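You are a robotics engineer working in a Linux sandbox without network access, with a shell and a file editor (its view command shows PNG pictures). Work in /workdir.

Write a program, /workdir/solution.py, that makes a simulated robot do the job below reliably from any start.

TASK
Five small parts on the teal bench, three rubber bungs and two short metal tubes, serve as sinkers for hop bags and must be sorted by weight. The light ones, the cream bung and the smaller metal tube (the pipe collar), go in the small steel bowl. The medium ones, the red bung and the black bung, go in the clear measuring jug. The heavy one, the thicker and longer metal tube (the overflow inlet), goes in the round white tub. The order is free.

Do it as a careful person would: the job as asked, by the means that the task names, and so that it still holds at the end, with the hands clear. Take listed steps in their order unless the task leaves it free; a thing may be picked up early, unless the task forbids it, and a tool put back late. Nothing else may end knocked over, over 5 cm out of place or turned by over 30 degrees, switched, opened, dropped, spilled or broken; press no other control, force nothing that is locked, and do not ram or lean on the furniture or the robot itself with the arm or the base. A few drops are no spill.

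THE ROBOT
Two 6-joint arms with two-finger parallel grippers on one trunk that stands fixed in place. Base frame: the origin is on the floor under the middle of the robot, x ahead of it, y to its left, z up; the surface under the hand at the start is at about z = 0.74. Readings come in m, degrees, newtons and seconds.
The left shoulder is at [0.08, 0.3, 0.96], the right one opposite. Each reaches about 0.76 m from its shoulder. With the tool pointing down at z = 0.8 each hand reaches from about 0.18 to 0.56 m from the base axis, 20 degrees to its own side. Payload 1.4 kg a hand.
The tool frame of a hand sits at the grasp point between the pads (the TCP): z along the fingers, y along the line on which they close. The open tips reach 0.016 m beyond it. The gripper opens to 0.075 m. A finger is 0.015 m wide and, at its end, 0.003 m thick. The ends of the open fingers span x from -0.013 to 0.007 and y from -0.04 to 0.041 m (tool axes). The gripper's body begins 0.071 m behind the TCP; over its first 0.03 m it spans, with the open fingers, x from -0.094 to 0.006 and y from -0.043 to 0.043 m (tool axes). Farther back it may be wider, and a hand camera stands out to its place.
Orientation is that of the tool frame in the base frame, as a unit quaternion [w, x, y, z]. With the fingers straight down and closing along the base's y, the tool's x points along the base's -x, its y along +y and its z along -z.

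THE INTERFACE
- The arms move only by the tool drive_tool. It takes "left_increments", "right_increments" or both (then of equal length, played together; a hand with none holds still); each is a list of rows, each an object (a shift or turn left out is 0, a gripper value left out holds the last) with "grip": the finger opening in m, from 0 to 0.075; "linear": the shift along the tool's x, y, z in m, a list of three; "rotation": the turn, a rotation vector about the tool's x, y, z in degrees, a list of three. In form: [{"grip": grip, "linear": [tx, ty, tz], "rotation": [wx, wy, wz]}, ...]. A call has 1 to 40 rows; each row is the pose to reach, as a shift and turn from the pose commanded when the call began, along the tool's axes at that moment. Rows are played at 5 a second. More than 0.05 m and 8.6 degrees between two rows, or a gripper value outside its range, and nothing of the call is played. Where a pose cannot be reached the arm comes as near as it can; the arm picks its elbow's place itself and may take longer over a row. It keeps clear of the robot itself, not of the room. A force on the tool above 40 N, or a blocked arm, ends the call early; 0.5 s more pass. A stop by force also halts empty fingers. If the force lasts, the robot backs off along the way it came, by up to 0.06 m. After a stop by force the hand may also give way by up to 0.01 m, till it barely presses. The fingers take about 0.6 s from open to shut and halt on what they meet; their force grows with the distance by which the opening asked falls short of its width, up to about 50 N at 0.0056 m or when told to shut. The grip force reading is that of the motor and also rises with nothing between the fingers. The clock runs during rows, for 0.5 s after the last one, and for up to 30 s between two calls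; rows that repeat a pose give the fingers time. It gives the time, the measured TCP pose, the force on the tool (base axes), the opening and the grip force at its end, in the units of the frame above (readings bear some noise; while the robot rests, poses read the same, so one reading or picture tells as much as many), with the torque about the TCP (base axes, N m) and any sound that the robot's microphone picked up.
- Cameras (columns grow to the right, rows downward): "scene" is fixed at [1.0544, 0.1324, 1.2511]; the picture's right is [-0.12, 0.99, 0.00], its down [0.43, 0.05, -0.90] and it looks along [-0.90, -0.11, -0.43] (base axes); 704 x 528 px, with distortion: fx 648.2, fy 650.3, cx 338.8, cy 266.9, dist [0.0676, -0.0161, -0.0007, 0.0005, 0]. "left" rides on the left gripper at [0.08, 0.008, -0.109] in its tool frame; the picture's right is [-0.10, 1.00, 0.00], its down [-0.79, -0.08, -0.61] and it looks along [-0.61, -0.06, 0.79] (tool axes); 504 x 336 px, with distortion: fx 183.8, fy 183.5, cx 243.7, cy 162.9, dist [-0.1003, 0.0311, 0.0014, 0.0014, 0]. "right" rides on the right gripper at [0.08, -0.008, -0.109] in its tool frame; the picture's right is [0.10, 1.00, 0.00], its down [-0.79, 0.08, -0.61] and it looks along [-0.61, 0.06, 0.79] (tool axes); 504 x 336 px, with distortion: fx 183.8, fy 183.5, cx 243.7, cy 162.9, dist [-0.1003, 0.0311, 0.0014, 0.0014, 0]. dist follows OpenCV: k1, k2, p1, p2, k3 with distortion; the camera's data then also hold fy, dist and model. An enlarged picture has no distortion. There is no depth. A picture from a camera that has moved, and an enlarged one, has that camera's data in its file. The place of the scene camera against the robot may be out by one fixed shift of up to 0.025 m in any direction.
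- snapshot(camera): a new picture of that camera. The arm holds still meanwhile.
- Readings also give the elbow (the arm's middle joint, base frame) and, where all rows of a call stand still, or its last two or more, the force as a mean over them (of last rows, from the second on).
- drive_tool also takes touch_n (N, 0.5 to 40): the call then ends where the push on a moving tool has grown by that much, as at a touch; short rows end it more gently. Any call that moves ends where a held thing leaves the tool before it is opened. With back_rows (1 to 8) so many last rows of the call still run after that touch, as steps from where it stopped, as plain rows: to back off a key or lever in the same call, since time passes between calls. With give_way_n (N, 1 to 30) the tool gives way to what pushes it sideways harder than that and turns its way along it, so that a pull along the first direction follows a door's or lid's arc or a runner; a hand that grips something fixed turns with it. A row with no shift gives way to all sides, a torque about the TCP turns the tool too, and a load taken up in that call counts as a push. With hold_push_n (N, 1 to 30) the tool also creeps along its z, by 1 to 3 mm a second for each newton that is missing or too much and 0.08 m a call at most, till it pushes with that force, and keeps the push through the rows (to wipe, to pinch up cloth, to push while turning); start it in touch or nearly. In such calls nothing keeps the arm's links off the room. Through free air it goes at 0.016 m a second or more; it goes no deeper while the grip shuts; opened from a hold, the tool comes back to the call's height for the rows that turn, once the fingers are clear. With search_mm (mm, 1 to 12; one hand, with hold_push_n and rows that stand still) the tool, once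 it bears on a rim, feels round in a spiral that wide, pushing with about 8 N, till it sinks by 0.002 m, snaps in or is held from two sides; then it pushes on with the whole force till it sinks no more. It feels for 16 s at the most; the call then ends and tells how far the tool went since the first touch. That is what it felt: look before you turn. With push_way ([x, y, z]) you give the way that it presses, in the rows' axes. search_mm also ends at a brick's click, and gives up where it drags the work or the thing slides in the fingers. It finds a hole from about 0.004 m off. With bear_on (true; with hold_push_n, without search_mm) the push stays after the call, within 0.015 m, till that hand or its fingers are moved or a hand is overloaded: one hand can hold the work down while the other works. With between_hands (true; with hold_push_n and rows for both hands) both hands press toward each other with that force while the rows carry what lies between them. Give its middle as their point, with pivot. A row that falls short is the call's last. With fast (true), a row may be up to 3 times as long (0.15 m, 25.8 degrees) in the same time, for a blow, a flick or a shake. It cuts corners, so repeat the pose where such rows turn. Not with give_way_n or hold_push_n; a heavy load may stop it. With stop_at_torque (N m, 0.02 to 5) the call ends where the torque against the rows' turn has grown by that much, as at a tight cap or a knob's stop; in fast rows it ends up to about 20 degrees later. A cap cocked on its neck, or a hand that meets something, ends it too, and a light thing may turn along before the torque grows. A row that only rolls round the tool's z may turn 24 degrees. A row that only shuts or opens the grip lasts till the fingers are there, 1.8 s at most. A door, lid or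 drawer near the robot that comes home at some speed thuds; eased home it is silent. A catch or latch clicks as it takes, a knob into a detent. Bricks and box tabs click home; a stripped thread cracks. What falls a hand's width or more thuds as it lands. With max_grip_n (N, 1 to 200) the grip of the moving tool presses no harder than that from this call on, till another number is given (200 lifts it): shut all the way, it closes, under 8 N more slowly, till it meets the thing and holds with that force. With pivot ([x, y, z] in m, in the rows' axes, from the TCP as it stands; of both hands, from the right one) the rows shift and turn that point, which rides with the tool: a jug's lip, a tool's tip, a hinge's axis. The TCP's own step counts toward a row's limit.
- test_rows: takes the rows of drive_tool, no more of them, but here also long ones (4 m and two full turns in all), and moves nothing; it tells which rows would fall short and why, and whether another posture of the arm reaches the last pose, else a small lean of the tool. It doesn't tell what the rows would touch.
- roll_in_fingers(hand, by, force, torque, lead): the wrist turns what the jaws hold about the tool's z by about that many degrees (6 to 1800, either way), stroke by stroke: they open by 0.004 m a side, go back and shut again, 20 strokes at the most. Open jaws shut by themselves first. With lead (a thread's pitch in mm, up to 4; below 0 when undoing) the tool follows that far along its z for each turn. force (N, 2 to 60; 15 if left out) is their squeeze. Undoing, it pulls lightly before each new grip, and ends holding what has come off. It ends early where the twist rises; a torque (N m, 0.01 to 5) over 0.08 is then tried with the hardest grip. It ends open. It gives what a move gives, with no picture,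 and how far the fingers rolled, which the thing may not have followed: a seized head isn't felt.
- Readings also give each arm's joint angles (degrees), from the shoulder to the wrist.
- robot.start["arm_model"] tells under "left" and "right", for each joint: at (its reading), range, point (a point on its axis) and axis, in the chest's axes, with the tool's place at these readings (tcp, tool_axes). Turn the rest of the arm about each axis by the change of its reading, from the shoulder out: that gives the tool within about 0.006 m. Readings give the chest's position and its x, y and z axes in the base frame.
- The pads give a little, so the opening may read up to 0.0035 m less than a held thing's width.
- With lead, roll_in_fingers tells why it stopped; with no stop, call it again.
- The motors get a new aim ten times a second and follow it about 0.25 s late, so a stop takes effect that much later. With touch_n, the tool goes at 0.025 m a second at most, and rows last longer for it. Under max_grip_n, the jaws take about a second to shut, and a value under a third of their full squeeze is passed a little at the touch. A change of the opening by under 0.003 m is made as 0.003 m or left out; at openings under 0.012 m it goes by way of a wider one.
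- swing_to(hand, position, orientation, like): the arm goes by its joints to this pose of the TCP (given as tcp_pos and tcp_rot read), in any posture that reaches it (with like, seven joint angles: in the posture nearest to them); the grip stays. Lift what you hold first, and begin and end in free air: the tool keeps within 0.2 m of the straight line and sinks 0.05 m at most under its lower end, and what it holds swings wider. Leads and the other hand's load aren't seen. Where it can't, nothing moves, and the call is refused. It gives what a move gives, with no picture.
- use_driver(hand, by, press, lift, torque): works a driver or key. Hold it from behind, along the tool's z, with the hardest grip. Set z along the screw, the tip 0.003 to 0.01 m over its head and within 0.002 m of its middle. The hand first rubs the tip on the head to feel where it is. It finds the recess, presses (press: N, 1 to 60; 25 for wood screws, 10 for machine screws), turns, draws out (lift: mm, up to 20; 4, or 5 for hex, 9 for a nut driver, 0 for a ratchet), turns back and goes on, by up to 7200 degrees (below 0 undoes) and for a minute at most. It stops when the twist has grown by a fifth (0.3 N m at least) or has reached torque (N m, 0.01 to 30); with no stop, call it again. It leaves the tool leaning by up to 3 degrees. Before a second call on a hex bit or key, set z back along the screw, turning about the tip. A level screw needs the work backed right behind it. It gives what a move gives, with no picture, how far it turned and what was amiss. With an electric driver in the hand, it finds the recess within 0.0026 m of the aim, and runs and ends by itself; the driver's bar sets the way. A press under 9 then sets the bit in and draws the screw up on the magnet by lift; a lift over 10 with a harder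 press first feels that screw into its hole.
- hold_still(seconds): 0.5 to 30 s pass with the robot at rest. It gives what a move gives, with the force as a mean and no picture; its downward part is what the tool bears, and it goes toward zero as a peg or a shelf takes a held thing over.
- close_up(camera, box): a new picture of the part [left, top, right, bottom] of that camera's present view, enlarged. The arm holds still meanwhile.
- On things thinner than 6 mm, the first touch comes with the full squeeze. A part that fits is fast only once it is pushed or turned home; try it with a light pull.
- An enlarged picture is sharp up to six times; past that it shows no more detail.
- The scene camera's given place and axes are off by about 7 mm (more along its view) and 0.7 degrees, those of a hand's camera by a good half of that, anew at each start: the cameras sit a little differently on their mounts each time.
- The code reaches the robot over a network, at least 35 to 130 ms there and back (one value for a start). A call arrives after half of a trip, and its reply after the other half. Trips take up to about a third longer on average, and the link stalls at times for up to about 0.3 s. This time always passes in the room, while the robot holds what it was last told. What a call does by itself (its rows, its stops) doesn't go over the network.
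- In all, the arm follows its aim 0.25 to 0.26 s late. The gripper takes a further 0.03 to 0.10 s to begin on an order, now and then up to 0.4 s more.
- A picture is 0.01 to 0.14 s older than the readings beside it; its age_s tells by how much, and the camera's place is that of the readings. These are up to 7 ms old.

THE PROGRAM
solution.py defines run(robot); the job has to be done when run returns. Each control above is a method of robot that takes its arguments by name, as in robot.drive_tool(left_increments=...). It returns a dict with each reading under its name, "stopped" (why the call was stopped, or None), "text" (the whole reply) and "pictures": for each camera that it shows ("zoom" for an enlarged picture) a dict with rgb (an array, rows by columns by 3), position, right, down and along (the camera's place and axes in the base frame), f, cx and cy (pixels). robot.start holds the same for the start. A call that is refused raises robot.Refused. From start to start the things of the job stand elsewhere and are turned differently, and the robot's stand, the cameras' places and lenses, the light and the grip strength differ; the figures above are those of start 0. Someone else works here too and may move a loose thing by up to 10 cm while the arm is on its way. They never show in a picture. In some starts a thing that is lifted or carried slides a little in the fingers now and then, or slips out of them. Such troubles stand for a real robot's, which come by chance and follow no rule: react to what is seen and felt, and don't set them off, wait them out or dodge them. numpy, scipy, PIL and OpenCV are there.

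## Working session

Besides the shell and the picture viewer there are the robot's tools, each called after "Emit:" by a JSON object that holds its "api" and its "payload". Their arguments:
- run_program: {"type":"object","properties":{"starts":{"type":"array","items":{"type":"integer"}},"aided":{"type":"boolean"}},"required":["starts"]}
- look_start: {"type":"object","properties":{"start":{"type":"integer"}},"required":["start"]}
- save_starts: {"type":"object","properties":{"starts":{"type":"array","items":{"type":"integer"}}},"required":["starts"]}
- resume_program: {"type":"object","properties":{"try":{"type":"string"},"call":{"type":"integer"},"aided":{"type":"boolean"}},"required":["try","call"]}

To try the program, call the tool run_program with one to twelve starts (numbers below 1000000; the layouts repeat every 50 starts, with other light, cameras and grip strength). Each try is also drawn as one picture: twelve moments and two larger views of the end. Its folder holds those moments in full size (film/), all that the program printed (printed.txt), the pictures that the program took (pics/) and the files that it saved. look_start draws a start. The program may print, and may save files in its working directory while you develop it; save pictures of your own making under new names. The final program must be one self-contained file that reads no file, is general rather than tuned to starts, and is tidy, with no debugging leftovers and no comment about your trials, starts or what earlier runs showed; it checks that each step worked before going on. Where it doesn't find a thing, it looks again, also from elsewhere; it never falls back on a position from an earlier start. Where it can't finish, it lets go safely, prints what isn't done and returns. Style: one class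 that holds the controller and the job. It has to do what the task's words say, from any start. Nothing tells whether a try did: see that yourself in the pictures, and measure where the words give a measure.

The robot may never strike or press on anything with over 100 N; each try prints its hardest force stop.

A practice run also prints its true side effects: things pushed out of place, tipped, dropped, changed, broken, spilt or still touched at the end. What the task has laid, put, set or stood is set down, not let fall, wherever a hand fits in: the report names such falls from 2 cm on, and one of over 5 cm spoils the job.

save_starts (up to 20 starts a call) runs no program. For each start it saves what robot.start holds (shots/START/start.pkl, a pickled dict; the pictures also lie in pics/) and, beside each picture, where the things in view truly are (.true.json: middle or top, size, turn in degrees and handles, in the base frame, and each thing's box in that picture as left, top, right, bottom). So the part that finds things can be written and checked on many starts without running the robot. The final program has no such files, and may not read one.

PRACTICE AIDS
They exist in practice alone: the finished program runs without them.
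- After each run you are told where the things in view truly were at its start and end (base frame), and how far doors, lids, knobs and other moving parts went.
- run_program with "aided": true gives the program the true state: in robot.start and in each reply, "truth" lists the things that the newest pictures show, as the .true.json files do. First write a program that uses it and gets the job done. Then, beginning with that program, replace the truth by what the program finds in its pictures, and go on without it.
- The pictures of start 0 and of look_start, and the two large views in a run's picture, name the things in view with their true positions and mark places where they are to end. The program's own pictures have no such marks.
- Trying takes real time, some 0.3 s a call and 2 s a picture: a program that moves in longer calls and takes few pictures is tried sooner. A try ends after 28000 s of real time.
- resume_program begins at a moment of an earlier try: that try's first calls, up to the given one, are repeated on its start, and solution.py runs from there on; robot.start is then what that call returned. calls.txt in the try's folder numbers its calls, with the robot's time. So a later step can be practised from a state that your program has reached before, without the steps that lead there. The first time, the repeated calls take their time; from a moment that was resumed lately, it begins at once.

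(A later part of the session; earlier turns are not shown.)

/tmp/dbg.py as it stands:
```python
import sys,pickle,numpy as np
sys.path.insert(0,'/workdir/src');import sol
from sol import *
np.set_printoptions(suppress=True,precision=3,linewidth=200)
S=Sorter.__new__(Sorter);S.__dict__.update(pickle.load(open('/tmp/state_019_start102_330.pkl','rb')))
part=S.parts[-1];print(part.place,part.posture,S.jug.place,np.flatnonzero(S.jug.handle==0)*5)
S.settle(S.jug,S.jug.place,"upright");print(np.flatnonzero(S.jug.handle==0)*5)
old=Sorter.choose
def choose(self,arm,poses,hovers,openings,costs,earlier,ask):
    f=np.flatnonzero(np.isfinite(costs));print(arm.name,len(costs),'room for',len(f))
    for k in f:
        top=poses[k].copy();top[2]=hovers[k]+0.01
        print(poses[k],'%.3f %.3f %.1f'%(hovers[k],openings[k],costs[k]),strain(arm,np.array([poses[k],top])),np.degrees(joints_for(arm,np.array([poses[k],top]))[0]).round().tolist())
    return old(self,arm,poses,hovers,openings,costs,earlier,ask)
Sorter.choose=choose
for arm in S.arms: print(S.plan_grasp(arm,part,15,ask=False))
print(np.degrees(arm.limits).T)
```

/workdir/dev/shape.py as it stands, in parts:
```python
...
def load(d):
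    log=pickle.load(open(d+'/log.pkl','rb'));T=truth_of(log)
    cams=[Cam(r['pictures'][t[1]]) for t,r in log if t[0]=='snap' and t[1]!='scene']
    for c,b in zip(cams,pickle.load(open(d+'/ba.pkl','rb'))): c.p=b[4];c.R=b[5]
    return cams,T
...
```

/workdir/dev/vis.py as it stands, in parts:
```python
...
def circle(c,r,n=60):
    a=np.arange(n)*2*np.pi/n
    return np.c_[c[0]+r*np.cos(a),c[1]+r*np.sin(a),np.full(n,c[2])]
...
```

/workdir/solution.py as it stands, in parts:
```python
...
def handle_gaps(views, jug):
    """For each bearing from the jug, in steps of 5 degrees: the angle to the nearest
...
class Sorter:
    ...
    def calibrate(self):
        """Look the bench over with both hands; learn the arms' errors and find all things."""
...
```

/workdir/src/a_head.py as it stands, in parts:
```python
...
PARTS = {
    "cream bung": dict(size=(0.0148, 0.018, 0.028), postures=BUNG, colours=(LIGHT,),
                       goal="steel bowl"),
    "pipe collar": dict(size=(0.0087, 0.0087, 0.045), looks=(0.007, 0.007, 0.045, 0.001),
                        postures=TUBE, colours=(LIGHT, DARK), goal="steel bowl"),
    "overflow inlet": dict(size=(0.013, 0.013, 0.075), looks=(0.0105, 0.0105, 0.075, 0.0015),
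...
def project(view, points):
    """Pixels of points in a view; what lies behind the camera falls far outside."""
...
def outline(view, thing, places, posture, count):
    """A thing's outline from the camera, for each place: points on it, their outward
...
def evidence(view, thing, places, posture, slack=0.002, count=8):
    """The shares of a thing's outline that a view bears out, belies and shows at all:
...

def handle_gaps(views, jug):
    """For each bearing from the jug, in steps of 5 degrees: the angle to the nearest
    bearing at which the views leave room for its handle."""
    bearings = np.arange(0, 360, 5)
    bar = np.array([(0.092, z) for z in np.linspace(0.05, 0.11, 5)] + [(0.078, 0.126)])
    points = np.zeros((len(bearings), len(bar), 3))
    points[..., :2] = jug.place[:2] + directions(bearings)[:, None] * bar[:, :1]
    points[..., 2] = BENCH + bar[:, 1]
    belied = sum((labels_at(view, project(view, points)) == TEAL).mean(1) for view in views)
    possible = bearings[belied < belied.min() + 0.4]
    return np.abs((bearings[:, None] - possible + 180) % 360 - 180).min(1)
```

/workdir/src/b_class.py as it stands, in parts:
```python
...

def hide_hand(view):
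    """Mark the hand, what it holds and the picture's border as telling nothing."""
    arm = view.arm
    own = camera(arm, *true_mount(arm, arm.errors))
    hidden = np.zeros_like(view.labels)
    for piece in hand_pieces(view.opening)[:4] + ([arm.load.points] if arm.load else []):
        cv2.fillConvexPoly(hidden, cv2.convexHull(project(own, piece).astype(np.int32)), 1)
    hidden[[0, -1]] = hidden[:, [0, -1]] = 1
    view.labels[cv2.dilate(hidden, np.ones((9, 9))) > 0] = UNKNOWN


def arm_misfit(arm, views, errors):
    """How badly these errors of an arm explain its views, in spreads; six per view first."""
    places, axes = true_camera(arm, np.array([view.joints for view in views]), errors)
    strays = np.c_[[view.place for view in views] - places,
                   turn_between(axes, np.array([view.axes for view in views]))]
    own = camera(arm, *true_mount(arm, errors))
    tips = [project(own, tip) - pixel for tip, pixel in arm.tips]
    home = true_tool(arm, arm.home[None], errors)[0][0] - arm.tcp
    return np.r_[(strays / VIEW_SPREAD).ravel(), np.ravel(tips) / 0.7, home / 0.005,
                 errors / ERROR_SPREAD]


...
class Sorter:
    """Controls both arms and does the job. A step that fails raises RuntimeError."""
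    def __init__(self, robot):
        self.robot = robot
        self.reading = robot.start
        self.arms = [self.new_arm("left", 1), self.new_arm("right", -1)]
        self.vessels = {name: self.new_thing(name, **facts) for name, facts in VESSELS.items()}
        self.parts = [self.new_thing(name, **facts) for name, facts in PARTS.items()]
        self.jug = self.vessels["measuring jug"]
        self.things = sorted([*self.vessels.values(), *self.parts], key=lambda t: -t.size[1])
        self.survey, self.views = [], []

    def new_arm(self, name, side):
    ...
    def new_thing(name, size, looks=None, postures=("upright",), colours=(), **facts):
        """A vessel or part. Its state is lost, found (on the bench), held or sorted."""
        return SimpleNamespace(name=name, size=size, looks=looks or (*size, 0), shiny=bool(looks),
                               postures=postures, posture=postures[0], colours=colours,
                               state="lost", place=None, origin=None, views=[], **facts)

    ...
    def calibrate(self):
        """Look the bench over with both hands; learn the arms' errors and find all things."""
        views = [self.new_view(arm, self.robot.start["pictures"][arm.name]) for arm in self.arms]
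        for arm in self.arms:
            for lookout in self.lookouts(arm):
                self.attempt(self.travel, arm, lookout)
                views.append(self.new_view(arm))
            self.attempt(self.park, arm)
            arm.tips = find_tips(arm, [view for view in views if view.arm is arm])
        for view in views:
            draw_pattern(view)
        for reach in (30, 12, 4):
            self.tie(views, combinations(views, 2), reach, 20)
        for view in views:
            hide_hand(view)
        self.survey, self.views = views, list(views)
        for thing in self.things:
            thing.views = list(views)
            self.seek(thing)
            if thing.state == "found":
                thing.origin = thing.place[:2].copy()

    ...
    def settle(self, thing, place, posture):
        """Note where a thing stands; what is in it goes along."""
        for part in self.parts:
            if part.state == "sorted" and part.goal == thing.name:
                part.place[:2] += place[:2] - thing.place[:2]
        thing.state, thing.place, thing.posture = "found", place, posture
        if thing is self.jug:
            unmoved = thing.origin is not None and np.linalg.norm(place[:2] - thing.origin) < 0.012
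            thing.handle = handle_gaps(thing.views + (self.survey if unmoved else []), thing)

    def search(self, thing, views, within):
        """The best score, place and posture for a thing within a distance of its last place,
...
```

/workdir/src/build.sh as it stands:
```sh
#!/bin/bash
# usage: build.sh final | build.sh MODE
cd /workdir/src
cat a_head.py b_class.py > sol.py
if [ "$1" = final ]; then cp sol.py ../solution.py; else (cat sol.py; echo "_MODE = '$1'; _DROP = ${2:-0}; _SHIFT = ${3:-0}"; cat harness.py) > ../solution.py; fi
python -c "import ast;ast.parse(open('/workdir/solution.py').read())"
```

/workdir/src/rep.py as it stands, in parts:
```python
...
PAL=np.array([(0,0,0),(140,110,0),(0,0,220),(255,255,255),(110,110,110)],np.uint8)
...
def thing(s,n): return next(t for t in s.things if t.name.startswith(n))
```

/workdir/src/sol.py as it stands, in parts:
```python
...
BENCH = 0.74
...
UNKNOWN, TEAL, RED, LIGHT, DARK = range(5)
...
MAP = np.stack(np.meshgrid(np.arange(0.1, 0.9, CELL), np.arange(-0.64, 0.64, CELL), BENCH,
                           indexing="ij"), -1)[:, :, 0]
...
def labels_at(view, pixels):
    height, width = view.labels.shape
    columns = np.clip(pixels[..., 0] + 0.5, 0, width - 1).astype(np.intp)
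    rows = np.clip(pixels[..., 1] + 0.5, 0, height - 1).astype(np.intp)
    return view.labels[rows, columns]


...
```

```bash
cd /workdir; export OMP_NUM_THREADS=1 OPENBLAS_NUM_THREADS=1; cat > /tmp/handle.py <<'EOF'
"""Survey of each logged run -> light copies of its views, the jug's place and its true yaw."""
import sys,pickle,numpy as np,os
from types import SimpleNamespace as NS
for run in sys.argv[1:]:
    src=open(f'/workdir/runs/{run}/solution.py').read().split("\n_MODE = ")[0]
    g={};exec(src,g)
    log=pickle.load(open(f'/workdir/runs/{run}/log.pkl','rb'))
    class R:
        class Refused(Exception): pass
        def __init__(s): s.i=0;s.start=log[0][2]
        def __getattr__(s,name):
            def call(**kw):
                s.i+=1;n,k,r=log[s.i];assert n==name,(s.i,n,name);return r
            return call
    S=g['Sorter'](R());S.things=[t for t in S.things if t.name in S.vessels]
    S.calibrate()
    T={}
    for n,k,r in log[:41]:
        for o in r.get('truth',[]): T[o['name']]=o
    views=[NS(place=v.place,axes=v.axes,focal=v.focal,distortion=v.distortion,centre=v.centre,labels=v.labels,teal=v.teal.astype(np.float16)) for v in S.survey]
    pickle.dump((views,S.jug.place,T['measuring jug']['yaw']),open(f'/tmp/sv_{run}.pkl','wb'))
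EOF
R=$(cd runs; for d in 015_* 019_*; do [ -f $d/log.pkl ] && echo $d; done); echo $R | xargs -n 5 -P 2 python /tmp/handle.py; cat > /tmp/handle2.py <<'EOF'
import sys,glob,pickle,numpy as np
sys.path.insert(0,'/workdir/src');from sol import *
for f in sorted(glob.glob('/tmp/sv_*.pkl')):
    views,place,yaw=pickle.load(open(f,'rb'))
    h=handle_gaps(views,SimpleNamespace(place=place))
    print(f[8:-4],'true',yaw%360,'gap at true',h[int(round(yaw/5))%72],np.flatnonzero(h==0)*5)
EOF
python /tmp/handle2.py
```

```text
015_start53 true 84.0 gap at true 0 [10 15 20 25 30 70 75 80 85 90]
015_start58 true 0.0 gap at true 0 [  0   5  20 350 355]
015_start59 true 60.0 gap at true 0 [60 65 70]
015_start66 true 241.0 gap at true 0 [235 240 245]
015_start71 true 75.0 gap at true 0 [10 15 20 25 30 65 70 75 80]
015_start72 true 266.0 gap at true 0 [ 15  20  25  30  35  40  45  50 265 270]
015_start73 true 67.0 gap at true 0 [ 5 10 15 20 25 30 45 50 60 65 70 75 80]
015_start75 true 353.0 gap at true 0 [345 350 355]
015_start78 true 301.0 gap at true 0 [295 300 305]
015_start79 true 322.0 gap at true 0 [310 315 320 325]
019_start100 true 100.0 gap at true 0 [ 15  20 100]
019_start102 true 179.0 gap at true 0 [175 180]
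019_start104 true 259.0 gap at true 0 [ 15  25  30  35  40  45 255 260]
019_start106 true 342.0 gap at true 0 [335 340 345]
019_start108 true 0.0 gap at true 0 [  0   5  20 350 355]
019_start110 true 274.0 gap at true 0 [270 275 280]
019_start112 true 282.0 gap at true 0 [  0 280 285]
019_start114 true 172.0 gap at true 0 [  5  10  15  20 170 175]
```

```bash
cd /workdir/src; python - <<'EOF'
s=open('b_class.py').read()
old='''            unmoved = thing.origin is not None and np.linalg.norm(place[:2] - thing.origin) < 0.012
            thing.handle = handle_gaps(thing.views + (self.survey if unmoved else []), thing)
'''
new='''            moved = thing.origin is None or np.linalg.norm(place[:2] - thing.origin) > 0.012
            thing.handle = (handle_gaps(thing.views, place[:2]) if moved
                            else handle_gaps(self.survey, thing.origin))
'''
assert s.count(old)==1
open('b_class.py','w').write(s.replace(old,new))
s=open('a_head.py').read()
for old,new in [('def handle_gaps(views, jug):\n    """For each bearing from the jug, in steps of 5 degrees: the angle to the nearest\n    bearing at which the views leave room for its handle."""',
 'def handle_gaps(views, middle):\n    """For each bearing from the jug\'s middle, in steps of 5 degrees: the angle to the\n    nearest bearing at which the views leave room for its handle."""'),
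 ('points[..., :2] = jug.place[:2] + directions','points[..., :2] = middle + directions')]:
    assert s.count(old)==1; s=s.replace(old,new)
open('a_head.py','w').write(s)
EOF
./build.sh work 0 0; export OMP_NUM_THREADS=1 OPENBLAS_NUM_THREADS=1; python /tmp/dbg.py | cut -c1-160 | grep -v "inf inf" | head; grep -n "snapshot" /workdir/runs/019_start108/calls.txt | head -3; python - <<'EOF'
import sys,pickle,numpy as np,cv2
sys.path.insert(0,'/workdir/src');sys.path.insert(0,'/workdir/dev');from sol import *
from rep import PAL
views,place,yaw=pickle.load(open('/tmp/sv_015_start58.pkl','rb'))
log=pickle.load(open('/workdir/runs/015_start58/log.pkl','rb'))
pics=[log[0][2]['pictures'][n]['rgb'] for n in ('left','right')]+[r['pictures'][k['camera']]['rgb'] for n,k,r in log[1:41] if n=='snapshot']
print(len(pics))
th=Sorter.new_thing('black bung',**PARTS['black bung']);pl=np.array([[0.233,0.099,0.]]);tiles=[]
for v,p in zip(views,pics):
    e=evidence(v,th,pl,'upright').sum((1,2));px=project(v,np.array([0.233,0.099,0.754]))
    if e[2]>0.05:
        print(e.round(2),px.round())
        M=np.array([[3,0,120-3*px[0]],[0,3,120-3*px[1]]],np.float32)
        a=cv2.warpAffine((255*(p[...,::-1]/255.)**0.6).astype(np.uint8),M,(240,240));b=cv2.warpAffine(PAL[v.labels],M,(240,240),flags=0)
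        for q in project(v,outline(v,th,pl,'upright',8)[0][0]): cv2.circle(b,tuple((M@np.r_[q,1]).astype(int)),1,(255,0,255),-1)
        tiles.append(np.vstack([a,b]))
cv2.imwrite('/tmp/s.png',np.hstack(tiles))
EOF
```

```text
[ 0.447 -0.08   0.   ] upright [ 0.492 -0.013  0.   ] [ 10  15  20  25  30  35  40  45  50  95 175 215 220 225 230 235 240]
[175 180]
left 330 room for 13
[ 0.44  -0.084  0.77  30.    55.   ] 0.935 0.068 10.2 [3.13  inf] [[57.0, 76.0, 39.0, 62.0, 147.0, 87.0], [57.0, 102.0, 20.0, 149.0, 148.0, 83.0]]
[ 0.44  -0.084  0.77  30.    55.   ] 0.935 0.056 12.2 [3.13  inf] [[57.0, 76.0, 39.0, 62.0, 147.0, 87.0], [57.0, 102.0, 20.0, 149.0, 148.0, 83.0]]
None
right 330 room for 8
[ 0.44  -0.084  0.77  30.    55.   ] 0.935 0.068 9.3 [0. 0.] [[30.0, 34.0, 137.0, -47.0, 90.0, 0.0], [30.0, 3.0, 125.0, -3.0, 90.0, -0.0]]
[ 0.44  -0.084  0.77  30.    55.   ] 0.935 0.056 11.3 [0. 0.] [[30.0, 34.0, 137.0, -47.0, 90.0, 0.0], [30.0, 3.0, 125.0, -3.0, 90.0, -0.0]]
[ 0.441 -0.086  0.77  45.    55.   ] 0.935 0.067 5.2 [0. 0.] [[25.0, 34.0, 135.0, -44.0, 74.0, -12.0], [25.0, 4.0, 123.0, -1.0, 73.0, -12.0]]
3:3 1.8 s snapshot
6:6 4.4 s snapshot
9:9 7.6 s snapshot
14
[0.19 0.   0.27] [94. -1.]
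[0.27 0.   0.48] [196.   7.]
[0.61 0.   1.  ] [257.  66.]
[0.28 0.   0.55] [277. 134.]
[0.41 0.   0.81] [332. 125.]
```

View /tmp/s.png

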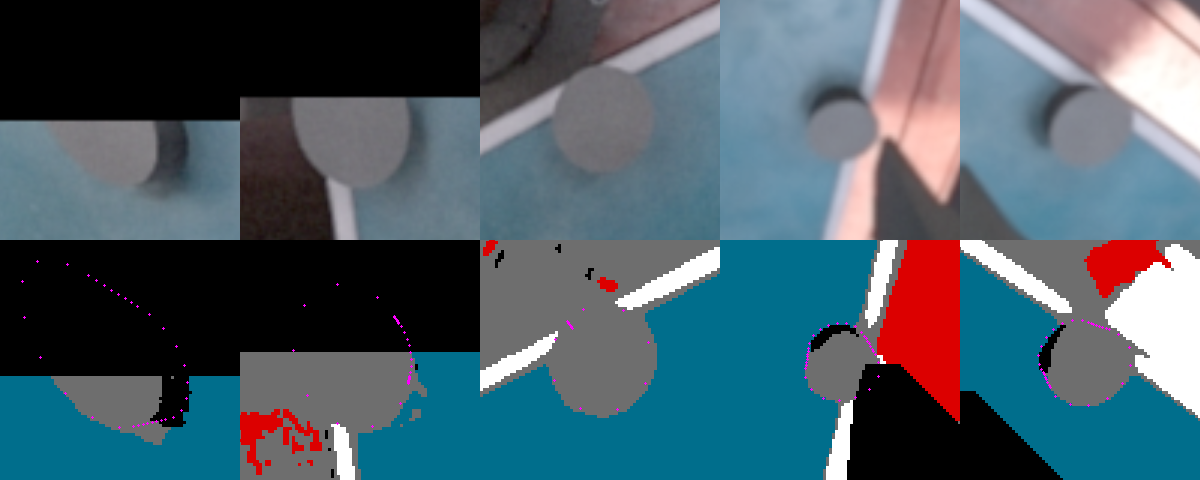

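```bash
cd /workdir/src; cp sol.py /tmp/sol_before_edge.py; python - <<'EOF'
def sub(path, pairs):
    s = open(path).read()
    for old, new in pairs:
        assert s.count(old) == 1, (path, s.count(old), old)
        s = s.replace(old, new)
    open(path, 'w').write(s)
sub('b_class.py', [
('''def arm_misfit(arm, views, errors):
''', '''def near_edge(views):
    """The x from which on the views show teal bench."""
    labels = np.array([labels_at(view, project(view, MAP[:, 200:-200])) for view in views])
    teal, shown = (labels == TEAL).sum((0, 2)), (labels != UNKNOWN).sum((0, 2))
    return MAP[np.argmax(teal > 0.5 * shown), 0, 0]


def hide_floor(view, edge):
    """Mark all that is seen short of the bench's near edge as telling nothing."""
    pixels = np.indices(view.labels.shape)[::-1].reshape(2, -1).T
    sights = cv2.undistortPoints(((pixels - view.centre) / view.focal)[:, None], np.eye(3),
                                 np.array(view.distortion))[:, 0]
    inward = np.cross([edge + 0.004, 0, BENCH] - view.place, [0, 1, 0]) @ view.axes
    view.labels[(sights @ inward[:2] + inward[2] < 0).reshape(view.labels.shape)] = UNKNOWN


def arm_misfit(arm, views, errors):
'''),
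('''        for view in views:
            hide_hand(view)
        self.survey, self.views = views, list(views)
''', '''        self.edge = near_edge(views)
        for view in views:
            hide_hand(view)
            hide_floor(view, self.edge)
        self.survey, self.views = views, list(views)
'''),
('''        hide_hand(view)
        if sum(''', '''        hide_hand(view)
        hide_floor(view, self.edge)
        if sum('''),
('''        self.survey, self.views = [], []
''', '''        self.survey, self.views, self.edge = [], [], None
'''),
])
EOF
./build.sh work 0 0; export OMP_NUM_THREADS=1 OPENBLAS_NUM_THREADS=1; cat > /tmp/edge.py <<'EOF'
import sys,glob,pickle,numpy as np,time
sys.path.insert(0,'/workdir/src');import sol;from sol import *
N={'pipe collar':'pipe collar','overflow inlet':'overflow inlet','weighing bowl':'steel bowl','grist tub':'white tub'}
for f in sys.argv[1:]:
    views,place,yaw=pickle.load(open(f,'rb'));run=f[8:-4]
    log=pickle.load(open(f'/workdir/runs/{run}/log.pkl','rb'))[:41];T={}
    for n,k,r in log:
        for o in r.get('truth',[]):
            T[N.get(o['name']) or {36:'cream bung',42:'red bung',48:'black bung'}.get(round(max(o['size'])*1000)) if o['name'] in N or o['name']=='rubber bung' else '']=np.array(o['centre'][:2])
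    S=Sorter(SimpleNamespace(start=log[0][2]));S.edge=near_edge(views);t=time.process_time()
    for v in views: v.teal=v.teal.astype(np.float32);hide_floor(v,S.edge)
    o=[]
    for th in S.things:
        sc,pl,po=S.search(th,views,None);th.views=views;S.settle(th,pl,po)
        o.append('%s %.2f %s'%(th.name[:3],sc,'%.0f'%(1000*np.linalg.norm(pl[:2]-T[th.name])) if th.name in T else '-')+('!' if po!=th.postures[0] else ''))
    print(run[4:],'edge %.3f'%S.edge,' | '.join(o),'%.0fs'%(time.process_time()-t),flush=True)
EOF
ls /tmp/sv_*.pkl | xargs -n 3 -P 2 python /tmp/edge.py
```

```text
start53 edge 0.224 whi 0.70 3 | ste 0.90 2 | mea 0.63 - | bla 0.96 0 | red 0.98 0 | cre 0.91 3 | ove 0.87 1 | pip 0.95 2 5s
start66 edge 0.224 whi 0.67 3 | ste 0.89 2 | mea 0.69 - | bla 0.96 1 | red 0.97 1 | cre 0.96 0 | ove 0.92 1 | pip 0.96 1 6s
start71 edge 0.224 whi 0.77 3 | ste 0.96 1 | mea 0.67 - | bla 0.94 0 | red 0.96 1 | cre 0.95 1 | ove 0.94 1 | pip 0.95 0 5s
start58 edge 0.224 whi 0.73 3 | ste 0.95 1 | mea 0.67 - | bla 0.80 2 | red 0.97 1 | cre 0.97 1 | ove 0.91 1 | pip 0.95 1 7s
start72 edge 0.222 whi 0.77 4 | ste 0.96 0 | mea 0.66 - | bla 0.97 1 | red 0.97 1 | cre 0.96 1 | ove 0.94 2 | pip 0.96 1 4s
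start59 edge 0.224 whi 0.60 5 | ste 0.76 1 | mea 0.70 - | bla 0.93 1 | red 0.96 2 | cre 0.97 1 | ove 0.92 1 | pip 0.94 1 5s
start73 edge 0.274 whi 0.85 3 | ste 0.97 1 | mea 0.68 - | bla 0.96 1 | red 0.98 2 | cre 0.97 0 | ove 0.94 1 | pip 0.96 2 3s
start79 edge 0.272 whi 0.60 4 | ste 0.73 1 | mea 0.72 - | bla 0.97 1 | red 0.97 2 | cre 0.97 0 | ove 0.94 1 | pip 0.97 1 5s
start75 edge 0.174 whi 0.74 3 | ste 0.74 1 | mea 0.68 - | bla 0.95 1 | red 0.96 2 | cre 0.96 1 | ove 0.92 2 | pip 0.94 1 6s
start100 edge 0.172 whi 0.76 3 | ste 0.96 1 | mea 0.66 - | bla 0.93 2 | red 0.91 3 | cre 0.97 1 | ove 0.88 2 | pip 0.90 2 5s
start78 edge 0.224 whi 0.80 4 | ste 0.86 2 | mea 0.78 - | bla 0.96 1 | red 0.96 2 | cre 0.83 1 | ove 0.93 2 | pip 0.95 2 5s
start102 edge 0.172 whi 0.78 3 | ste 0.96 1 | mea 0.74 - | bla 0.96 1 | red 0.90 2 | cre 0.94 1 | ove 0.91 2 | pip 0.94 1 7s
start104 edge 0.224 whi 0.81 3 | ste 0.96 3 | mea 0.67 - | bla 0.92 1 | red 0.89 2 | cre 0.98 0 | ove 0.95 1 | pip 0.96 2 6s
start110 edge 0.224 whi 0.60 3 | ste 0.93 2 | mea 0.70 - | bla 0.95 1 | red 0.98 1 | cre 0.89 0 | ove 0.92 0 | pip 0.86 1 5s
start106 edge 0.172 whi 0.72 3 | ste 0.93 0 | mea 0.72 - | bla 0.96 2 | red 0.92 3 | cre 0.96 0 | ove 0.90 2 | pip 0.94 1 5s
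start112 edge 0.222 whi 0.82 4 | ste 0.96 2 | mea 0.73 - | bla 0.98 0 | red 0.95 1 | cre 0.95 1 | ove 0.94 1 | pip 0.95 1 6s
start108 edge 0.222 whi 0.82 3 | ste 0.96 1 | mea 0.68 - | bla 0.91 1 | red 0.98 1 | cre 0.97 1 | ove 0.93 1 | pip 0.95 1 4s
start114 edge 0.224 whi 0.76 4 | ste 0.92 1 | mea 0.62 - | bla 0.98 1 | red 0.95 1 | cre 0.96 0 | ove 0.88 1 | pip 0.96 1 5s
```

```bash
cd /workdir; src/build.sh work 0.5 0; awk 'length>99 {print FILENAME":"FNR": "length}' src/sol.py
```

```text
(no output)
```

Emit:
{"api": "run_program", "payload": {"starts": [158,156,152,117,119,121,124,127], "aided": true}}

```text
start 158: the program ran to its end; ended at 403 s after 360 calls; force stops 0; side effects: none; picture: runs/020_start158/film.png
truly, at the start (base frame, m): pipe collar middle [0.36, 0.27, 0.749], turned -90.0 degrees; weighing bowl middle [0.486, 0.377, 0.763], turned -109.0 degrees; rubber bung middle [0.427, 0.132, 0.754], turned 144.0 degrees; rubber bung middle [0.348, 0.012, 0.754], turned 3.0 degrees; measuring jug middle [0.575, 0.06, 0.812], turned 0.0 degrees; rubber bung middle [0.233, 0.1, 0.754], turned 93.0 degrees; overflow inlet middle [0.35, -0.14, 0.753], turned -90.0 degrees; grist tub middle [0.504, -0.142, 0.783], turned -116.0 degrees; left bench drawer middle [0.4, 0.26, 0.628], slid to 0.0 (shut 0.0, open 0.34); teaspoon middle [0.52, -0.47, 0.747], turned -85.0 degrees; yeast glass middle [0.645, -0.31, 0.79], turned -90.0 degrees; lid middle [0.675, -0.11, 0.829], turned -83.0 degrees; crown cap middle [0.69, -0.5, 0.743], turned -90.0 degrees; grain scoop middle [0.715, 0.13, 0.761], turned -87.0 degrees; lid middle [0.6, -0.64, 0.859], turned -102.0 degrees; malt jar middle [0.6, -0.64, 0.801], turned -102.0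 degrees
truly, at the end (base frame, m): pipe collar middle [0.48, 0.397, 0.756], turned -73.0 degrees; weighing bowl middle [0.486, 0.377, 0.763], turned -109.0 degrees; rubber bung middle [0.488, 0.361, 0.761], turned -169.0 degrees; measuring jug middle [0.578, 0.057, 0.812], turned 0.0 degrees; overflow inlet middle [0.505, -0.143, 0.757], turned -75.0 degrees; grist tub middle [0.504, -0.142, 0.783], turned -116.0 degrees; teaspoon middle [0.52, -0.47, 0.747], turned -85.0 degrees; left bench drawer middle [0.4, 0.26, 0.628], slid to 0.0 (shut 0.0, open 0.34); lid middle [0.6, -0.64, 0.859], turned -102.0 degrees; yeast glass middle [0.645, -0.31, 0.79], turned -90.0 degrees; middle bench drawer middle [0.4, -0.19, 0.628], slid to 0.0 (shut 0.0, open 0.34); malt jar middle [0.6, -0.64, 0.801], turned -102.0 degrees
truly, parts that move: left bench drawer slides from 0 (shut) to 340 (open) mm: 0 at the start, 0 to 0 on the way, 0 at the end; kitchen scale tare button slides from 0 (shut) to 2 (open) mm: -0 at the start, -0 to -0 on the way, -0 at the end; middle bench drawer slides from 0 (shut) to 340 (open) mm: 0 at the start, 0 to 0 on the way, 0 at the end
Setback: the cream bung slipped out of the fingers.
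Setback: the overflow inlet slipped out of the fingers.
Setback: the left arm fell short.
calls 359 clock 402.9 cpu 74

start 156: the program ran to its end; ended at 842 s after 604 calls; force stops 0; side effects: none; picture: runs/020_start156/film.png
truly, at the start (base frame, m): pipe collar middle [0.31, 0.27, 0.749], turned -90.0 degrees; weighing bowl middle [0.408, 0.407, 0.763], turned -96.0 degrees; rubber bung middle [0.274, 0.115, 0.754], turned -37.0 degrees; rubber bung middle [0.19, -0.084, 0.754], turned 100.0 degrees; measuring jug middle [0.488, 0.082, 0.812], turned -18.0 degrees; rubber bung middle [0.307, -0.049, 0.754], turned 54.0 degrees; overflow inlet middle [0.3, -0.14, 0.753], turned -90.0 degrees; grist tub middle [0.471, -0.114, 0.783], turned 17.0 degrees; yeast glass middle [0.595, -0.31, 0.79], turned -90.0 degrees; teaspoon middle [0.47, -0.47, 0.747], turned -85.0 degrees; lid middle [0.625, -0.11, 0.829], turned -83.0 degrees; crown cap middle [0.64, -0.44, 0.743], turned -90.0 degrees; hop jar middle [0.625, -0.11, 0.786], turned -83.0 degrees; grain scoop middle [0.665, 0.13, 0.761], turned -87.0 degrees; lid middle [0.55, -0.64, 0.859], turned -102.0 degrees; malt jar middle [0.55, -0.64, 0.801], turned -102.0 degrees
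truly, at the end (base frame, m): pipe collar middle [0.419, 0.389, 0.756], turned -60.0 degrees; weighing bowl middle [0.408, 0.407, 0.763], turned -96.0 degrees; rubber bung middle [0.404, 0.423, 0.761], turned 23.0 degrees; rubber bung middle [0.524, -0.02, 0.754], turned 89.0 degrees; measuring jug middle [0.487, 0.082, 0.812], turned -18.0 degrees; rubber bung middle [0.485, 0.079, 0.758], turned 73.0 degrees; overflow inlet middle [0.46, -0.126, 0.757], turned -60.0 degrees; grist tub middle [0.471, -0.115, 0.783], turned 17.0 degrees; teaspoon middle [0.47, -0.47, 0.747], turned -85.0 degrees; lid middle [0.55, -0.64, 0.859], turned -102.0 degrees; yeast glass middle [0.595, -0.31, 0.79], turned -90.0 degrees; malt jar middle [0.55, -0.64, 0.801], turned -102.0 degrees; crown cap middle [0.64, -0.44, 0.743], turned -90.0 degrees
truly, parts that move: kitchen scale tare button slides from 0 (shut) to 2 (open) mm: -0 at the start, -0 to -0 on the way, -0 at the end
Setback: the pipe collar slipped out of the fingers.
Setback: the black bung slipped out of the fingers.
Setback: the red bung slipped out of the fingers.
Setback: the red bung is nowhere to be seen.
Setback: the red bung is nowhere to be seen.
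Setback: the red bung is nowhere to be seen.
Setback: the red bung is nowhere to be seen.
Setback: the red bung is nowhere to be seen.
Setback: the red bung is nowhere to be seen.
Setback: the red bung is nowhere to be seen.
Setback: the red bung is nowhere to be seen.
Not done: the red bung is not in the measuring jug.
calls 602 clock 842.4 cpu 181

start 152: the program ran to its end; ended at 479 s after 389 calls; force stops 0; side effects: none; picture: runs/020_start152/film.png
truly, at the start (base frame, m): pipe collar middle [0.31, 0.22, 0.749], turned -90.0 degrees; weighing bowl middle [0.441, 0.352, 0.763], turned 132.0 degrees; rubber bung middle [0.385, 0.095, 0.754], turned 164.0 degrees; rubber bung middle [0.395, -0.13, 0.754], turned -79.0 degrees; measuring jug middle [0.474, -0.013, 0.812], turned 179.0 degrees; rubber bung middle [0.295, -0.078, 0.754], turned 74.0 degrees; overflow inlet middle [0.3, -0.19, 0.753], turned -90.0 degrees; grist tub middle [0.447, -0.301, 0.783], turned -4.0 degrees; yeast glass middle [0.595, -0.36, 0.79], turned -90.0 degrees; lid middle [0.625, -0.16, 0.829], turned -83.0 degrees; hop jar middle [0.625, -0.16, 0.786], turned -83.0 degrees; teaspoon middle [0.47, -0.52, 0.747], turned -85.0 degrees; kitchen scale tare button middle [0.714, -0.175, 0.759], slid to -0.0 (shut 0.0, open 0.002); grain scoop middle [0.665, 0.08, 0.761], turned -87.0 degrees; crown cap middle [0.64, -0.55, 0.743], turned -90.0 degrees; grain bowl middle [0.779, 0.351, 0.79], turned -75.0 degrees
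truly, at the end (base frame, m): pipe collar middle [0.437, 0.37, 0.756], turned -77.0 degrees; weighing bowl middle [0.441, 0.352, 0.763], turned 132.0 degrees; rubber bung middle [0.443, 0.336, 0.761], turned -155.0 degrees; measuring jug middle [0.477, -0.011, 0.812], turned 179.0 degrees; overflow inlet middle [0.432, -0.304, 0.757], turned -90.0 degrees; grist tub middle [0.447, -0.301, 0.783], turned -4.0 degrees; teaspoon middle [0.47, -0.52, 0.747], turned -85.0 degrees; yeast glass middle [0.595, -0.36, 0.79], turned -90.0 degrees; lid middle [0.55, -0.69, 0.859], turned -102.0 degrees; malt jar middle [0.55, -0.69, 0.801], turned -102.0 degrees; crown cap middle [0.64, -0.49, 0.743], turned -90.0 degrees; crown cap middle [0.64, -0.55, 0.743], turned -90.0 degrees; lid middle [0.625, -0.16, 0.829], turned -83.0 degrees
truly, parts that move: kitchen scale tare button slides from 0 (shut) to 2 (open) mm: -0 at the start, -0 to -0 on the way, -0 at the end
Setback: the cream bung slipped out of the fingers.
Setback: the black bung slipped out of the fingers.
Setback: the red bung slipped out of the fingers.
calls 387 clock 479.2 cpu 85

start 117: the program ran to its end; ended at 432 s after 374 calls; force stops 0; side effects: none; picture: runs/020_start117/film.png
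truly, at the start (base frame, m): pipe collar middle [0.41, 0.27, 0.749], turned -90.0 degrees; weighing bowl middle [0.623, 0.373, 0.763], turned -155.0 degrees; rubber bung middle [0.318, 0.152, 0.754], turned 92.0 degrees; rubber bung middle [0.343, -0.076, 0.754], turned -4.0 degrees; measuring jug middle [0.597, 0.062, 0.812], turned 71.0 degrees; rubber bung middle [0.299, 0.031, 0.754], turned 143.0 degrees; overflow inlet middle [0.4, -0.14, 0.753], turned -90.0 degrees; grist tub middle [0.551, -0.192, 0.783], turned -80.0 degrees; teaspoon middle [0.57, -0.47, 0.747], turned -85.0 degrees; yeast glass middle [0.695, -0.31, 0.79], turned -90.0 degrees; lid middle [0.725, -0.11, 0.829], turned -83.0 degrees; hop jar middle [0.725, -0.11, 0.786], turned -83.0 degrees; lid middle [0.65, -0.64, 0.859], turned -102.0 degrees; grain scoop middle [0.765, 0.13, 0.761], turned -87.0 degrees; malt jar middle [0.65, -0.64, 0.801], turned -102.0 degrees
truly, at the end (base frame, m): pipe collar middle [0.619, 0.392, 0.756], turned -75.0 degrees; weighing bowl middle [0.623, 0.373, 0.763], turned -155.0 degrees; rubber bung middle [0.628, 0.357, 0.761], turned 139.0 degrees; measuring jug middle [0.601, 0.059, 0.812], turned 72.0 degrees; overflow inlet middle [0.553, -0.192, 0.757], turned -74.0 degrees; grist tub middle [0.552, -0.192, 0.783], turned -80.0 degrees; teaspoon middle [0.57, -0.47, 0.747], turned -85.0 degrees; left bench drawer middle [0.45, 0.26, 0.628], slid to 0.0 (shut 0.0, open 0.34); right bench drawer middle [0.45, -0.64, 0.628], slid to 0.0 (shut 0.0, open 0.34); middle bench drawer middle [0.45, -0.19, 0.628], slid to 0.0 (shut 0.0, open 0.34); lid middle [0.65, -0.64, 0.859], turned -102.0 degrees
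truly, parts that move: middle bench drawer slides from 0 (shut) to 340 (open) mm: 0 at the start, 0 to 0 on the way, 0 at the end; left bench drawer slides from 0 (shut) to 340 (open) mm: 0 at the start, 0 to 0 on the way, 0 at the end; right bench drawer slides from 0 (shut) to 340 (open) mm: 0 at the start, 0 to 0 on the way, 0 at the end; kitchen scale tare button slides from 0 (shut) to 2 (open) mm: -0 at the start, -0 to -0 on the way, -0 at the end
Setback: the cream bung slipped out of the fingers.
Setback: the overflow inlet slipped out of the fingers.
Setback: the red bung slipped out of the fingers.
calls 372 clock 432.0 cpu 78

start 119: the program ran to its end; ended at 498 s after 392 calls; force stops 0; side effects: none; picture: runs/020_start119/film.png
truly, at the start (base frame, m): pipe collar middle [0.36, 0.17, 0.749], turned -90.0 degrees; weighing bowl middle [0.53, 0.135, 0.763], turned -113.0 degrees; rubber bung middle [0.32, 0.018, 0.754], turned -127.0 degrees; rubber bung middle [0.275, -0.233, 0.754], turned -91.0 degrees; measuring jug middle [0.499, -0.056, 0.812], turned 32.0 degrees; rubber bung middle [0.294, -0.088, 0.754], turned -151.0 degrees; overflow inlet middle [0.35, -0.24, 0.753], turned -90.0 degrees; grist tub middle [0.476, -0.372, 0.783], turned 82.0 degrees; yeast glass middle [0.645, -0.41, 0.79], turned -90.0 degrees; lid middle [0.675, -0.21, 0.829], turned -83.0 degrees; hop jar middle [0.675, -0.21, 0.786], turned -83.0 degrees; teaspoon middle [0.52, -0.57, 0.747], turned -85.0 degrees; kitchen scale tare button middle [0.764, -0.225, 0.759], slid to -0.0 (shut 0.0, open 0.002); crown cap middle [0.69, -0.54, 0.743], turned -90.0 degrees; grain scoop middle [0.715, 0.03, 0.761], turned -87.0 degrees;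 grain bowl middle [0.829, 0.301, 0.79], turned -75.0 degrees
truly, at the end (base frame, m): pipe collar middle [0.525, 0.118, 0.756], turned -103.0 degrees; weighing bowl middle [0.53, 0.135, 0.763], turned -113.0 degrees; rubber bung middle [0.532, 0.15, 0.763], turned -110.0 degrees; measuring jug middle [0.499, -0.056, 0.812], turned 32.0 degrees; overflow inlet middle [0.478, -0.374, 0.757], turned -105.0 degrees; grist tub middle [0.476, -0.372, 0.783], turned 82.0 degrees; teaspoon middle [0.52, -0.57, 0.747], turned -85.0 degrees; yeast glass middle [0.645, -0.41, 0.79], turned -90.0 degrees
truly, parts that move: kitchen scale tare button slides from 0 (shut) to 2 (open) mm: -0 at the start, -0 to -0 on the way, -0 at the end; left bench drawer slides from 0 (shut) to 340 (open) mm: 0 at the start, 0 to 0 on the way, 0 at the end
Setback: the cream bung slipped out of the fingers.
Setback: the pipe collar slipped out of the fingers.
Setback: the overflow inlet slipped out of the fingers.
Setback: the black bung slipped out of the fingers.
calls 389 clock 497.6 cpu 96

start 121: the program ran to its end; ended at 973 s after 550 calls; force stops 0; side effects: jug was pushed out of place; picture: runs/020_start121/film.png
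truly, at the start (base frame, m): pipe collar middle [0.36, 0.22, 0.749], turned -90.0 degrees; weighing bowl middle [0.539, 0.279, 0.763], turned -172.0 degrees; rubber bung middle [0.42, 0.222, 0.754], turned 34.0 degrees; rubber bung middle [0.251, -0.011, 0.754], turned -160.0 degrees; measuring jug middle [0.574, 0.049, 0.812], turned 75.0 degrees; rubber bung middle [0.382, 0.144, 0.754], turned -20.0 degrees; overflow inlet middle [0.35, -0.19, 0.753], turned -90.0 degrees; grist tub middle [0.52, -0.155, 0.783], turned -81.0 degrees; yeast glass middle [0.645, -0.36, 0.79], turned -90.0 degrees; teaspoon middle [0.52, -0.52, 0.747], turned -85.0 degrees; lid middle [0.675, -0.16, 0.829], turned -83.0 degrees; hop jar middle [0.675, -0.16, 0.786], turned -83.0 degrees; crown cap middle [0.69, -0.49, 0.743], turned -90.0 degrees; crown cap middle [0.69, -0.55, 0.743], turned -90.0 degrees; grain scoop middle [0.715, 0.08, 0.761], turned -87.0 degrees; lid middle [0.6, -0.69, 0.859], turned -102.0 degrees
truly, at the end (base frame, m): pipe collar middle [0.537, 0.295, 0.756], turned -92.0 degrees; weighing bowl middle [0.539, 0.279, 0.763], turned -173.0 degrees; rubber bung middle [0.536, 0.262, 0.761], turned 49.0 degrees; measuring jug middle [0.611, 0.104, 0.812], turned 74.0 degrees; rubber bung middle [0.524, -0.066, 0.758], turned -53.0 degrees; overflow inlet middle [0.521, -0.159, 0.757], turned -75.0 degrees; grist tub middle [0.52, -0.158, 0.783], turned -81.0 degrees; teaspoon middle [0.52, -0.52, 0.747], turned -85.0 degrees; middle bench drawer middle [0.4, -0.24, 0.628], slid to 0.0 (shut 0.0, open 0.34); yeast glass middle [0.645, -0.36, 0.79], turned -90.0 degrees; lid middle [0.6, -0.69, 0.859], turned -102.0 degrees; malt jar middle [0.6,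 -0.69, 0.801], turned -102.0 degrees
truly, parts that move: kitchen scale tare button slides from 0 (shut) to 2 (open) mm: -0 at the start, -0 to -0 on the way, -0 at the end; middle bench drawer slides from 0 (shut) to 340 (open) mm: 0 at the start, 0 to 0 on the way, 0 at the end
Setback: the black bung slipped out of the fingers.
Setback: the black bung is nowhere to be seen.
Setback: the black bung is nowhere to be seen.
Setback: the black bung is nowhere to be seen.
Setback: the black bung is nowhere to be seen.
Setback: the black bung is nowhere to be seen.
Setback: the black bung is nowhere to be seen.
Setback: the black bung is nowhere to be seen.
Setback: the black bung is nowhere to be seen.
Not done: the black bung is not in the measuring jug.
calls 550 clock 973.1 cpu 342

start 124: the program ran to its end; ended at 455 s after 376 calls; force stops 0; side effects: none; picture: runs/020_start124/film.png
truly, at the start (base frame, m): pipe collar middle [0.41, 0.22, 0.749], turned -90.0 degrees; weighing bowl middle [0.583, 0.182, 0.763], turned -106.0 degrees; rubber bung middle [0.401, 0.128, 0.754], turned -129.0 degrees; rubber bung middle [0.387, -0.03, 0.754], turned -114.0 degrees; measuring jug middle [0.618, 0.014, 0.812], turned 4.0 degrees; rubber bung middle [0.48, 0.006, 0.754], turned 104.0 degrees; overflow inlet middle [0.4, -0.19, 0.753], turned -90.0 degrees; grist tub middle [0.555, -0.17, 0.783], turned 82.0 degrees; yeast glass middle [0.695, -0.36, 0.79], turned -90.0 degrees; teaspoon middle [0.57, -0.52, 0.747], turned -85.0 degrees; lid middle [0.725, -0.16, 0.829], turned -83.0 degrees; hop jar middle [0.725, -0.16, 0.786], turned -83.0 degrees; grain scoop middle [0.765, 0.08, 0.761], turned -87.0 degrees
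truly, at the end (base frame, m): pipe collar middle [0.578, 0.163, 0.756], turned -107.0 degrees; weighing bowl middle [0.583, 0.182, 0.763], turned -106.0 degrees; rubber bung middle [0.586, 0.197, 0.761], turned -152.0 degrees; measuring jug middle [0.621, 0.011, 0.812], turned 4.0 degrees; overflow inlet middle [0.554, -0.173, 0.757], turned -75.0 degrees; grist tub middle [0.555, -0.17, 0.783], turned 82.0 degrees; teaspoon middle [0.57, -0.52, 0.747], turned -85.0 degrees; middle bench drawer middle [0.45, -0.24, 0.628], slid to 0.0 (shut 0.0, open 0.34); left bench drawer middle [0.45, 0.21, 0.628], slid to 0.0 (shut 0.0, open 0.34); yeast glass middle [0.695, -0.36, 0.79], turned -90.0 degrees
truly, parts that move: middle bench drawer slides from 0 (shut) to 340 (open) mm: 0 at the start, 0 to 0 on the way, 0 at the end; left bench drawer slides from 0 (shut) to 340 (open) mm: 0 at the start, 0 to 0 on the way, 0 at the end; kitchen scale tare button slides from 0 (shut) to 2 (open) mm: -0 at the start, -0 to -0 on the way, -0 at the end
Setback: the cream bung slipped out of the fingers.
Setback: the pipe collar slipped out of the fingers.
Setback: the overflow inlet slipped out of the fingers.
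calls 374 clock 455.4 cpu 84

start 127: the program ran to its end; ended at 464 s after 364 calls; force stops 0; side effects: none; picture: runs/020_start127/film.png
truly, at the start (base frame, m): pipe collar middle [0.36, 0.22, 0.749], turned -90.0 degrees; weighing bowl middle [0.491, 0.286, 0.763], turned 44.0 degrees; rubber bung middle [0.234, 0.152, 0.754], turned 68.0 degrees; rubber bung middle [0.29, -0.013, 0.754], turned -169.0 degrees; measuring jug middle [0.565, 0.069, 0.812], turned 180.0 degrees; rubber bung middle [0.421, 0.036, 0.754], turned 65.0 degrees; overflow inlet middle [0.35, -0.19, 0.753], turned -90.0 degrees; grist tub middle [0.506, -0.214, 0.783], turned 172.0 degrees; yeast glass middle [0.645, -0.36, 0.79], turned -90.0 degrees; teaspoon middle [0.52, -0.52, 0.747], turned -85.0 degrees; lid middle [0.675, -0.16, 0.829], turned -83.0 degrees; hop jar middle [0.675, -0.16, 0.786], turned -83.0 degrees; crown cap middle [0.69, -0.49, 0.743], turned -90.0 degrees; kitchen scale tare button middle [0.764, -0.175, 0.759], slid to -0.0 (shut 0.0, open 0.002); grain scoop middle [0.715, 0.08, 0.761], turned -87.0 degrees; crown cap middle [0.69, -0.55, 0.743], turned -90.0 degrees
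truly, at the end (base frame, m): pipe collar middle [0.487, 0.269, 0.756], turned -85.0 degrees; weighing bowl middle [0.491, 0.286, 0.763], turned 44.0 degrees; rubber bung middle [0.493, 0.297, 0.761], turned 113.0 degrees; measuring jug middle [0.565, 0.069, 0.812], turned 180.0 degrees; overflow inlet middle [0.506, -0.216, 0.757], turned -74.0 degrees; grist tub middle [0.506, -0.214, 0.783], turned 172.0 degrees; teaspoon middle [0.52, -0.52, 0.747], turned -85.0 degrees; middle bench drawer middle [0.4, -0.24, 0.628], slid to 0.0 (shut 0.0, open 0.34); yeast glass middle [0.645, -0.36, 0.79], turned -90.0 degrees; lid middle [0.6, -0.69, 0.859], turned -102.0 degrees; malt jar middle [0.6, -0.69, 0.801], turned -102.0 degrees
truly, parts that move: kitchen scale tare button slides from 0 (shut) to 2 (open) mm: -0 at the start, -0 to -0 on the way, -0 at the end; left bench drawer slides from 0 (shut) to 340 (open) mm: 0 at the start, 0 to 0 on the way, 0 at the end; middle bench drawer slides from 0 (shut) to 340 (open) mm: 0 at the start, 0 to 0 on the way, 0 at the end; right bench drawer slides from 0 (shut) to 340 (open) mm: 0 at the start, 0 to 0 on the way, 0 at the end; dial turns from 0 (shut) to 355 (open) degrees: 0 at the start, 0 to 0 on the way, 0 at the end
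Setback: the pipe collar slipped out of the fingers.
Setback: the black bung slipped out of the fingers.
calls 363 clock 463.8 cpu 90
```

```bash
cd /workdir; grep -n -B12 -A8 "INJECTED DROP black" runs/020_start121/trace.txt | cut -c1-190; grep -n "truth measuring\|truth white" runs/020_start121/trace.txt | cut -c1-150
```

```text
88-[175 t= 214.7] look l [  0.38    0.146   0.933 -30.012  10.659] stray 0.2mm 0.17 tied | white.+1,-2 steel*-1,+1 measu*+1,+0 black*+1,-0 red*-0,-0 (0.6s)
89-[176 t= 214.7] plan_grasp [  0.382   0.144   0.762 -30.     20.   ] hover 0.822 open 0.074 cost 0.2 (0.2s)
90-[179 t= 218.6] look l [  0.384   0.144   0.826 -29.841  20.08 ] stray 0.9mm 0.11 tied | white.+1,-2 steel*-1,+1 measu.+1,+0 black*+0,-0 red*-0,-1 (0.5s)
91-[180 t= 218.6] plan_grasp [  0.381   0.144   0.762 -30.     20.   ] hover 0.822 open 0.074 cost 0.2 (0.2s)
92-[185 t= 224.6] descend off [-0.9  0.5  1.3 -0.  -0.1] F [-2.6, 0.8, 2.1] elbow 120.8 (0.0s)
93-[186 t= 224.6] look l [  0.38    0.145   0.764 -30.048  19.867] stray 0.6mm 0.15 tied | white.+1,-2 steel.-1,+1 measu.+1,+0 black*+0,-0 red.-0,-1 (0.4s)
94-[187 t= 224.6] plan_grasp [  0.381   0.144   0.762 -30.     20.   ] hover 0.822 open 0.074 cost 0.2 (0.2s)
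95-[188 t= 227.8] grip 0.000 -> 0.0425 27.7N (0.0s)
96-[189 t= 229.4]       in hand black bung [ 1.  0. -0.] w 0.0425 [0.377, 0.146, 0.785] 1
97-[190 t= 229.4] look l [  0.376   0.146   0.795 -29.843  18.519] stray 0.4mm 0.10 tied | white.+1,-2 steel*-1,+1 measu.+1,+0 red*-0,-1 (0.5s)
98-[191 t= 229.4] look r [ 0.292 -0.419  0.957  5.066 10.626] stray 0.5mm 0.12 tied | white*+1,-2 steel.-1,+1 measu*+1,-0 red*+0,-1 (0.8s)
99-[192 t= 229.4] plan_release [  0.583   0.028   0.873 -30.     50.   ] hover 0.952 open 0.057 cost 87.3 (0.5s)
100:[193 t= 229.4]    INJECTED DROP black bung [0.4905, 0.0911, 0.9486] None ['heard: thud']
101-[194 t= 237.8]       truth measuring jug [0.574, 0.049, 0.812] -> [0.61, 0.104, 0.812] 74.0 0
102-[194 t= 237.8]       in hand black bung [  29. -116.  209.] w 0.0 [0.524, -0.066, 0.758] 12
103-[194 t= 237.8]       truth white tub [0.52, -0.155, 0.783] -> [0.52, -0.158, 0.783] -81.0 0
104-[194 t= 237.8] !! sort RuntimeError('the black bung slipped out of the fingers')
105-[197 t= 241.0] search measuring jug views 1 within 0.12 score 0.56 [0.607 0.089 0.   ] upright (0.0s)
106-[197 t= 241.0] search black bung views 1 within 0.12 score -inf [0.493 0.085 0.408] upright (0.0s)
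107-[197 t= 241.0] look l [ 0.363  0.299  0.947 -0.41  -0.728] stray 0.7mm 0.22 tied | white*+1,+1 steel.-1,+1 measu*+1,-1 black? red*+0,-2 (0.7s)
108-[200 t= 244.4] search measuring jug views 2 within 0.012 score 0.56 [0.607 0.09  0.   ] upright (0.0s)
101:[194 t= 237.8]       truth measuring jug [0.574, 0.049, 0.812] -> [0.61, 0.104, 0.812] 74.0 0
103:[194 t= 237.8]       truth white tub [0.52, -0.155, 0.783] -> [0.52, -0.158, 0.783] -81.0 0
```

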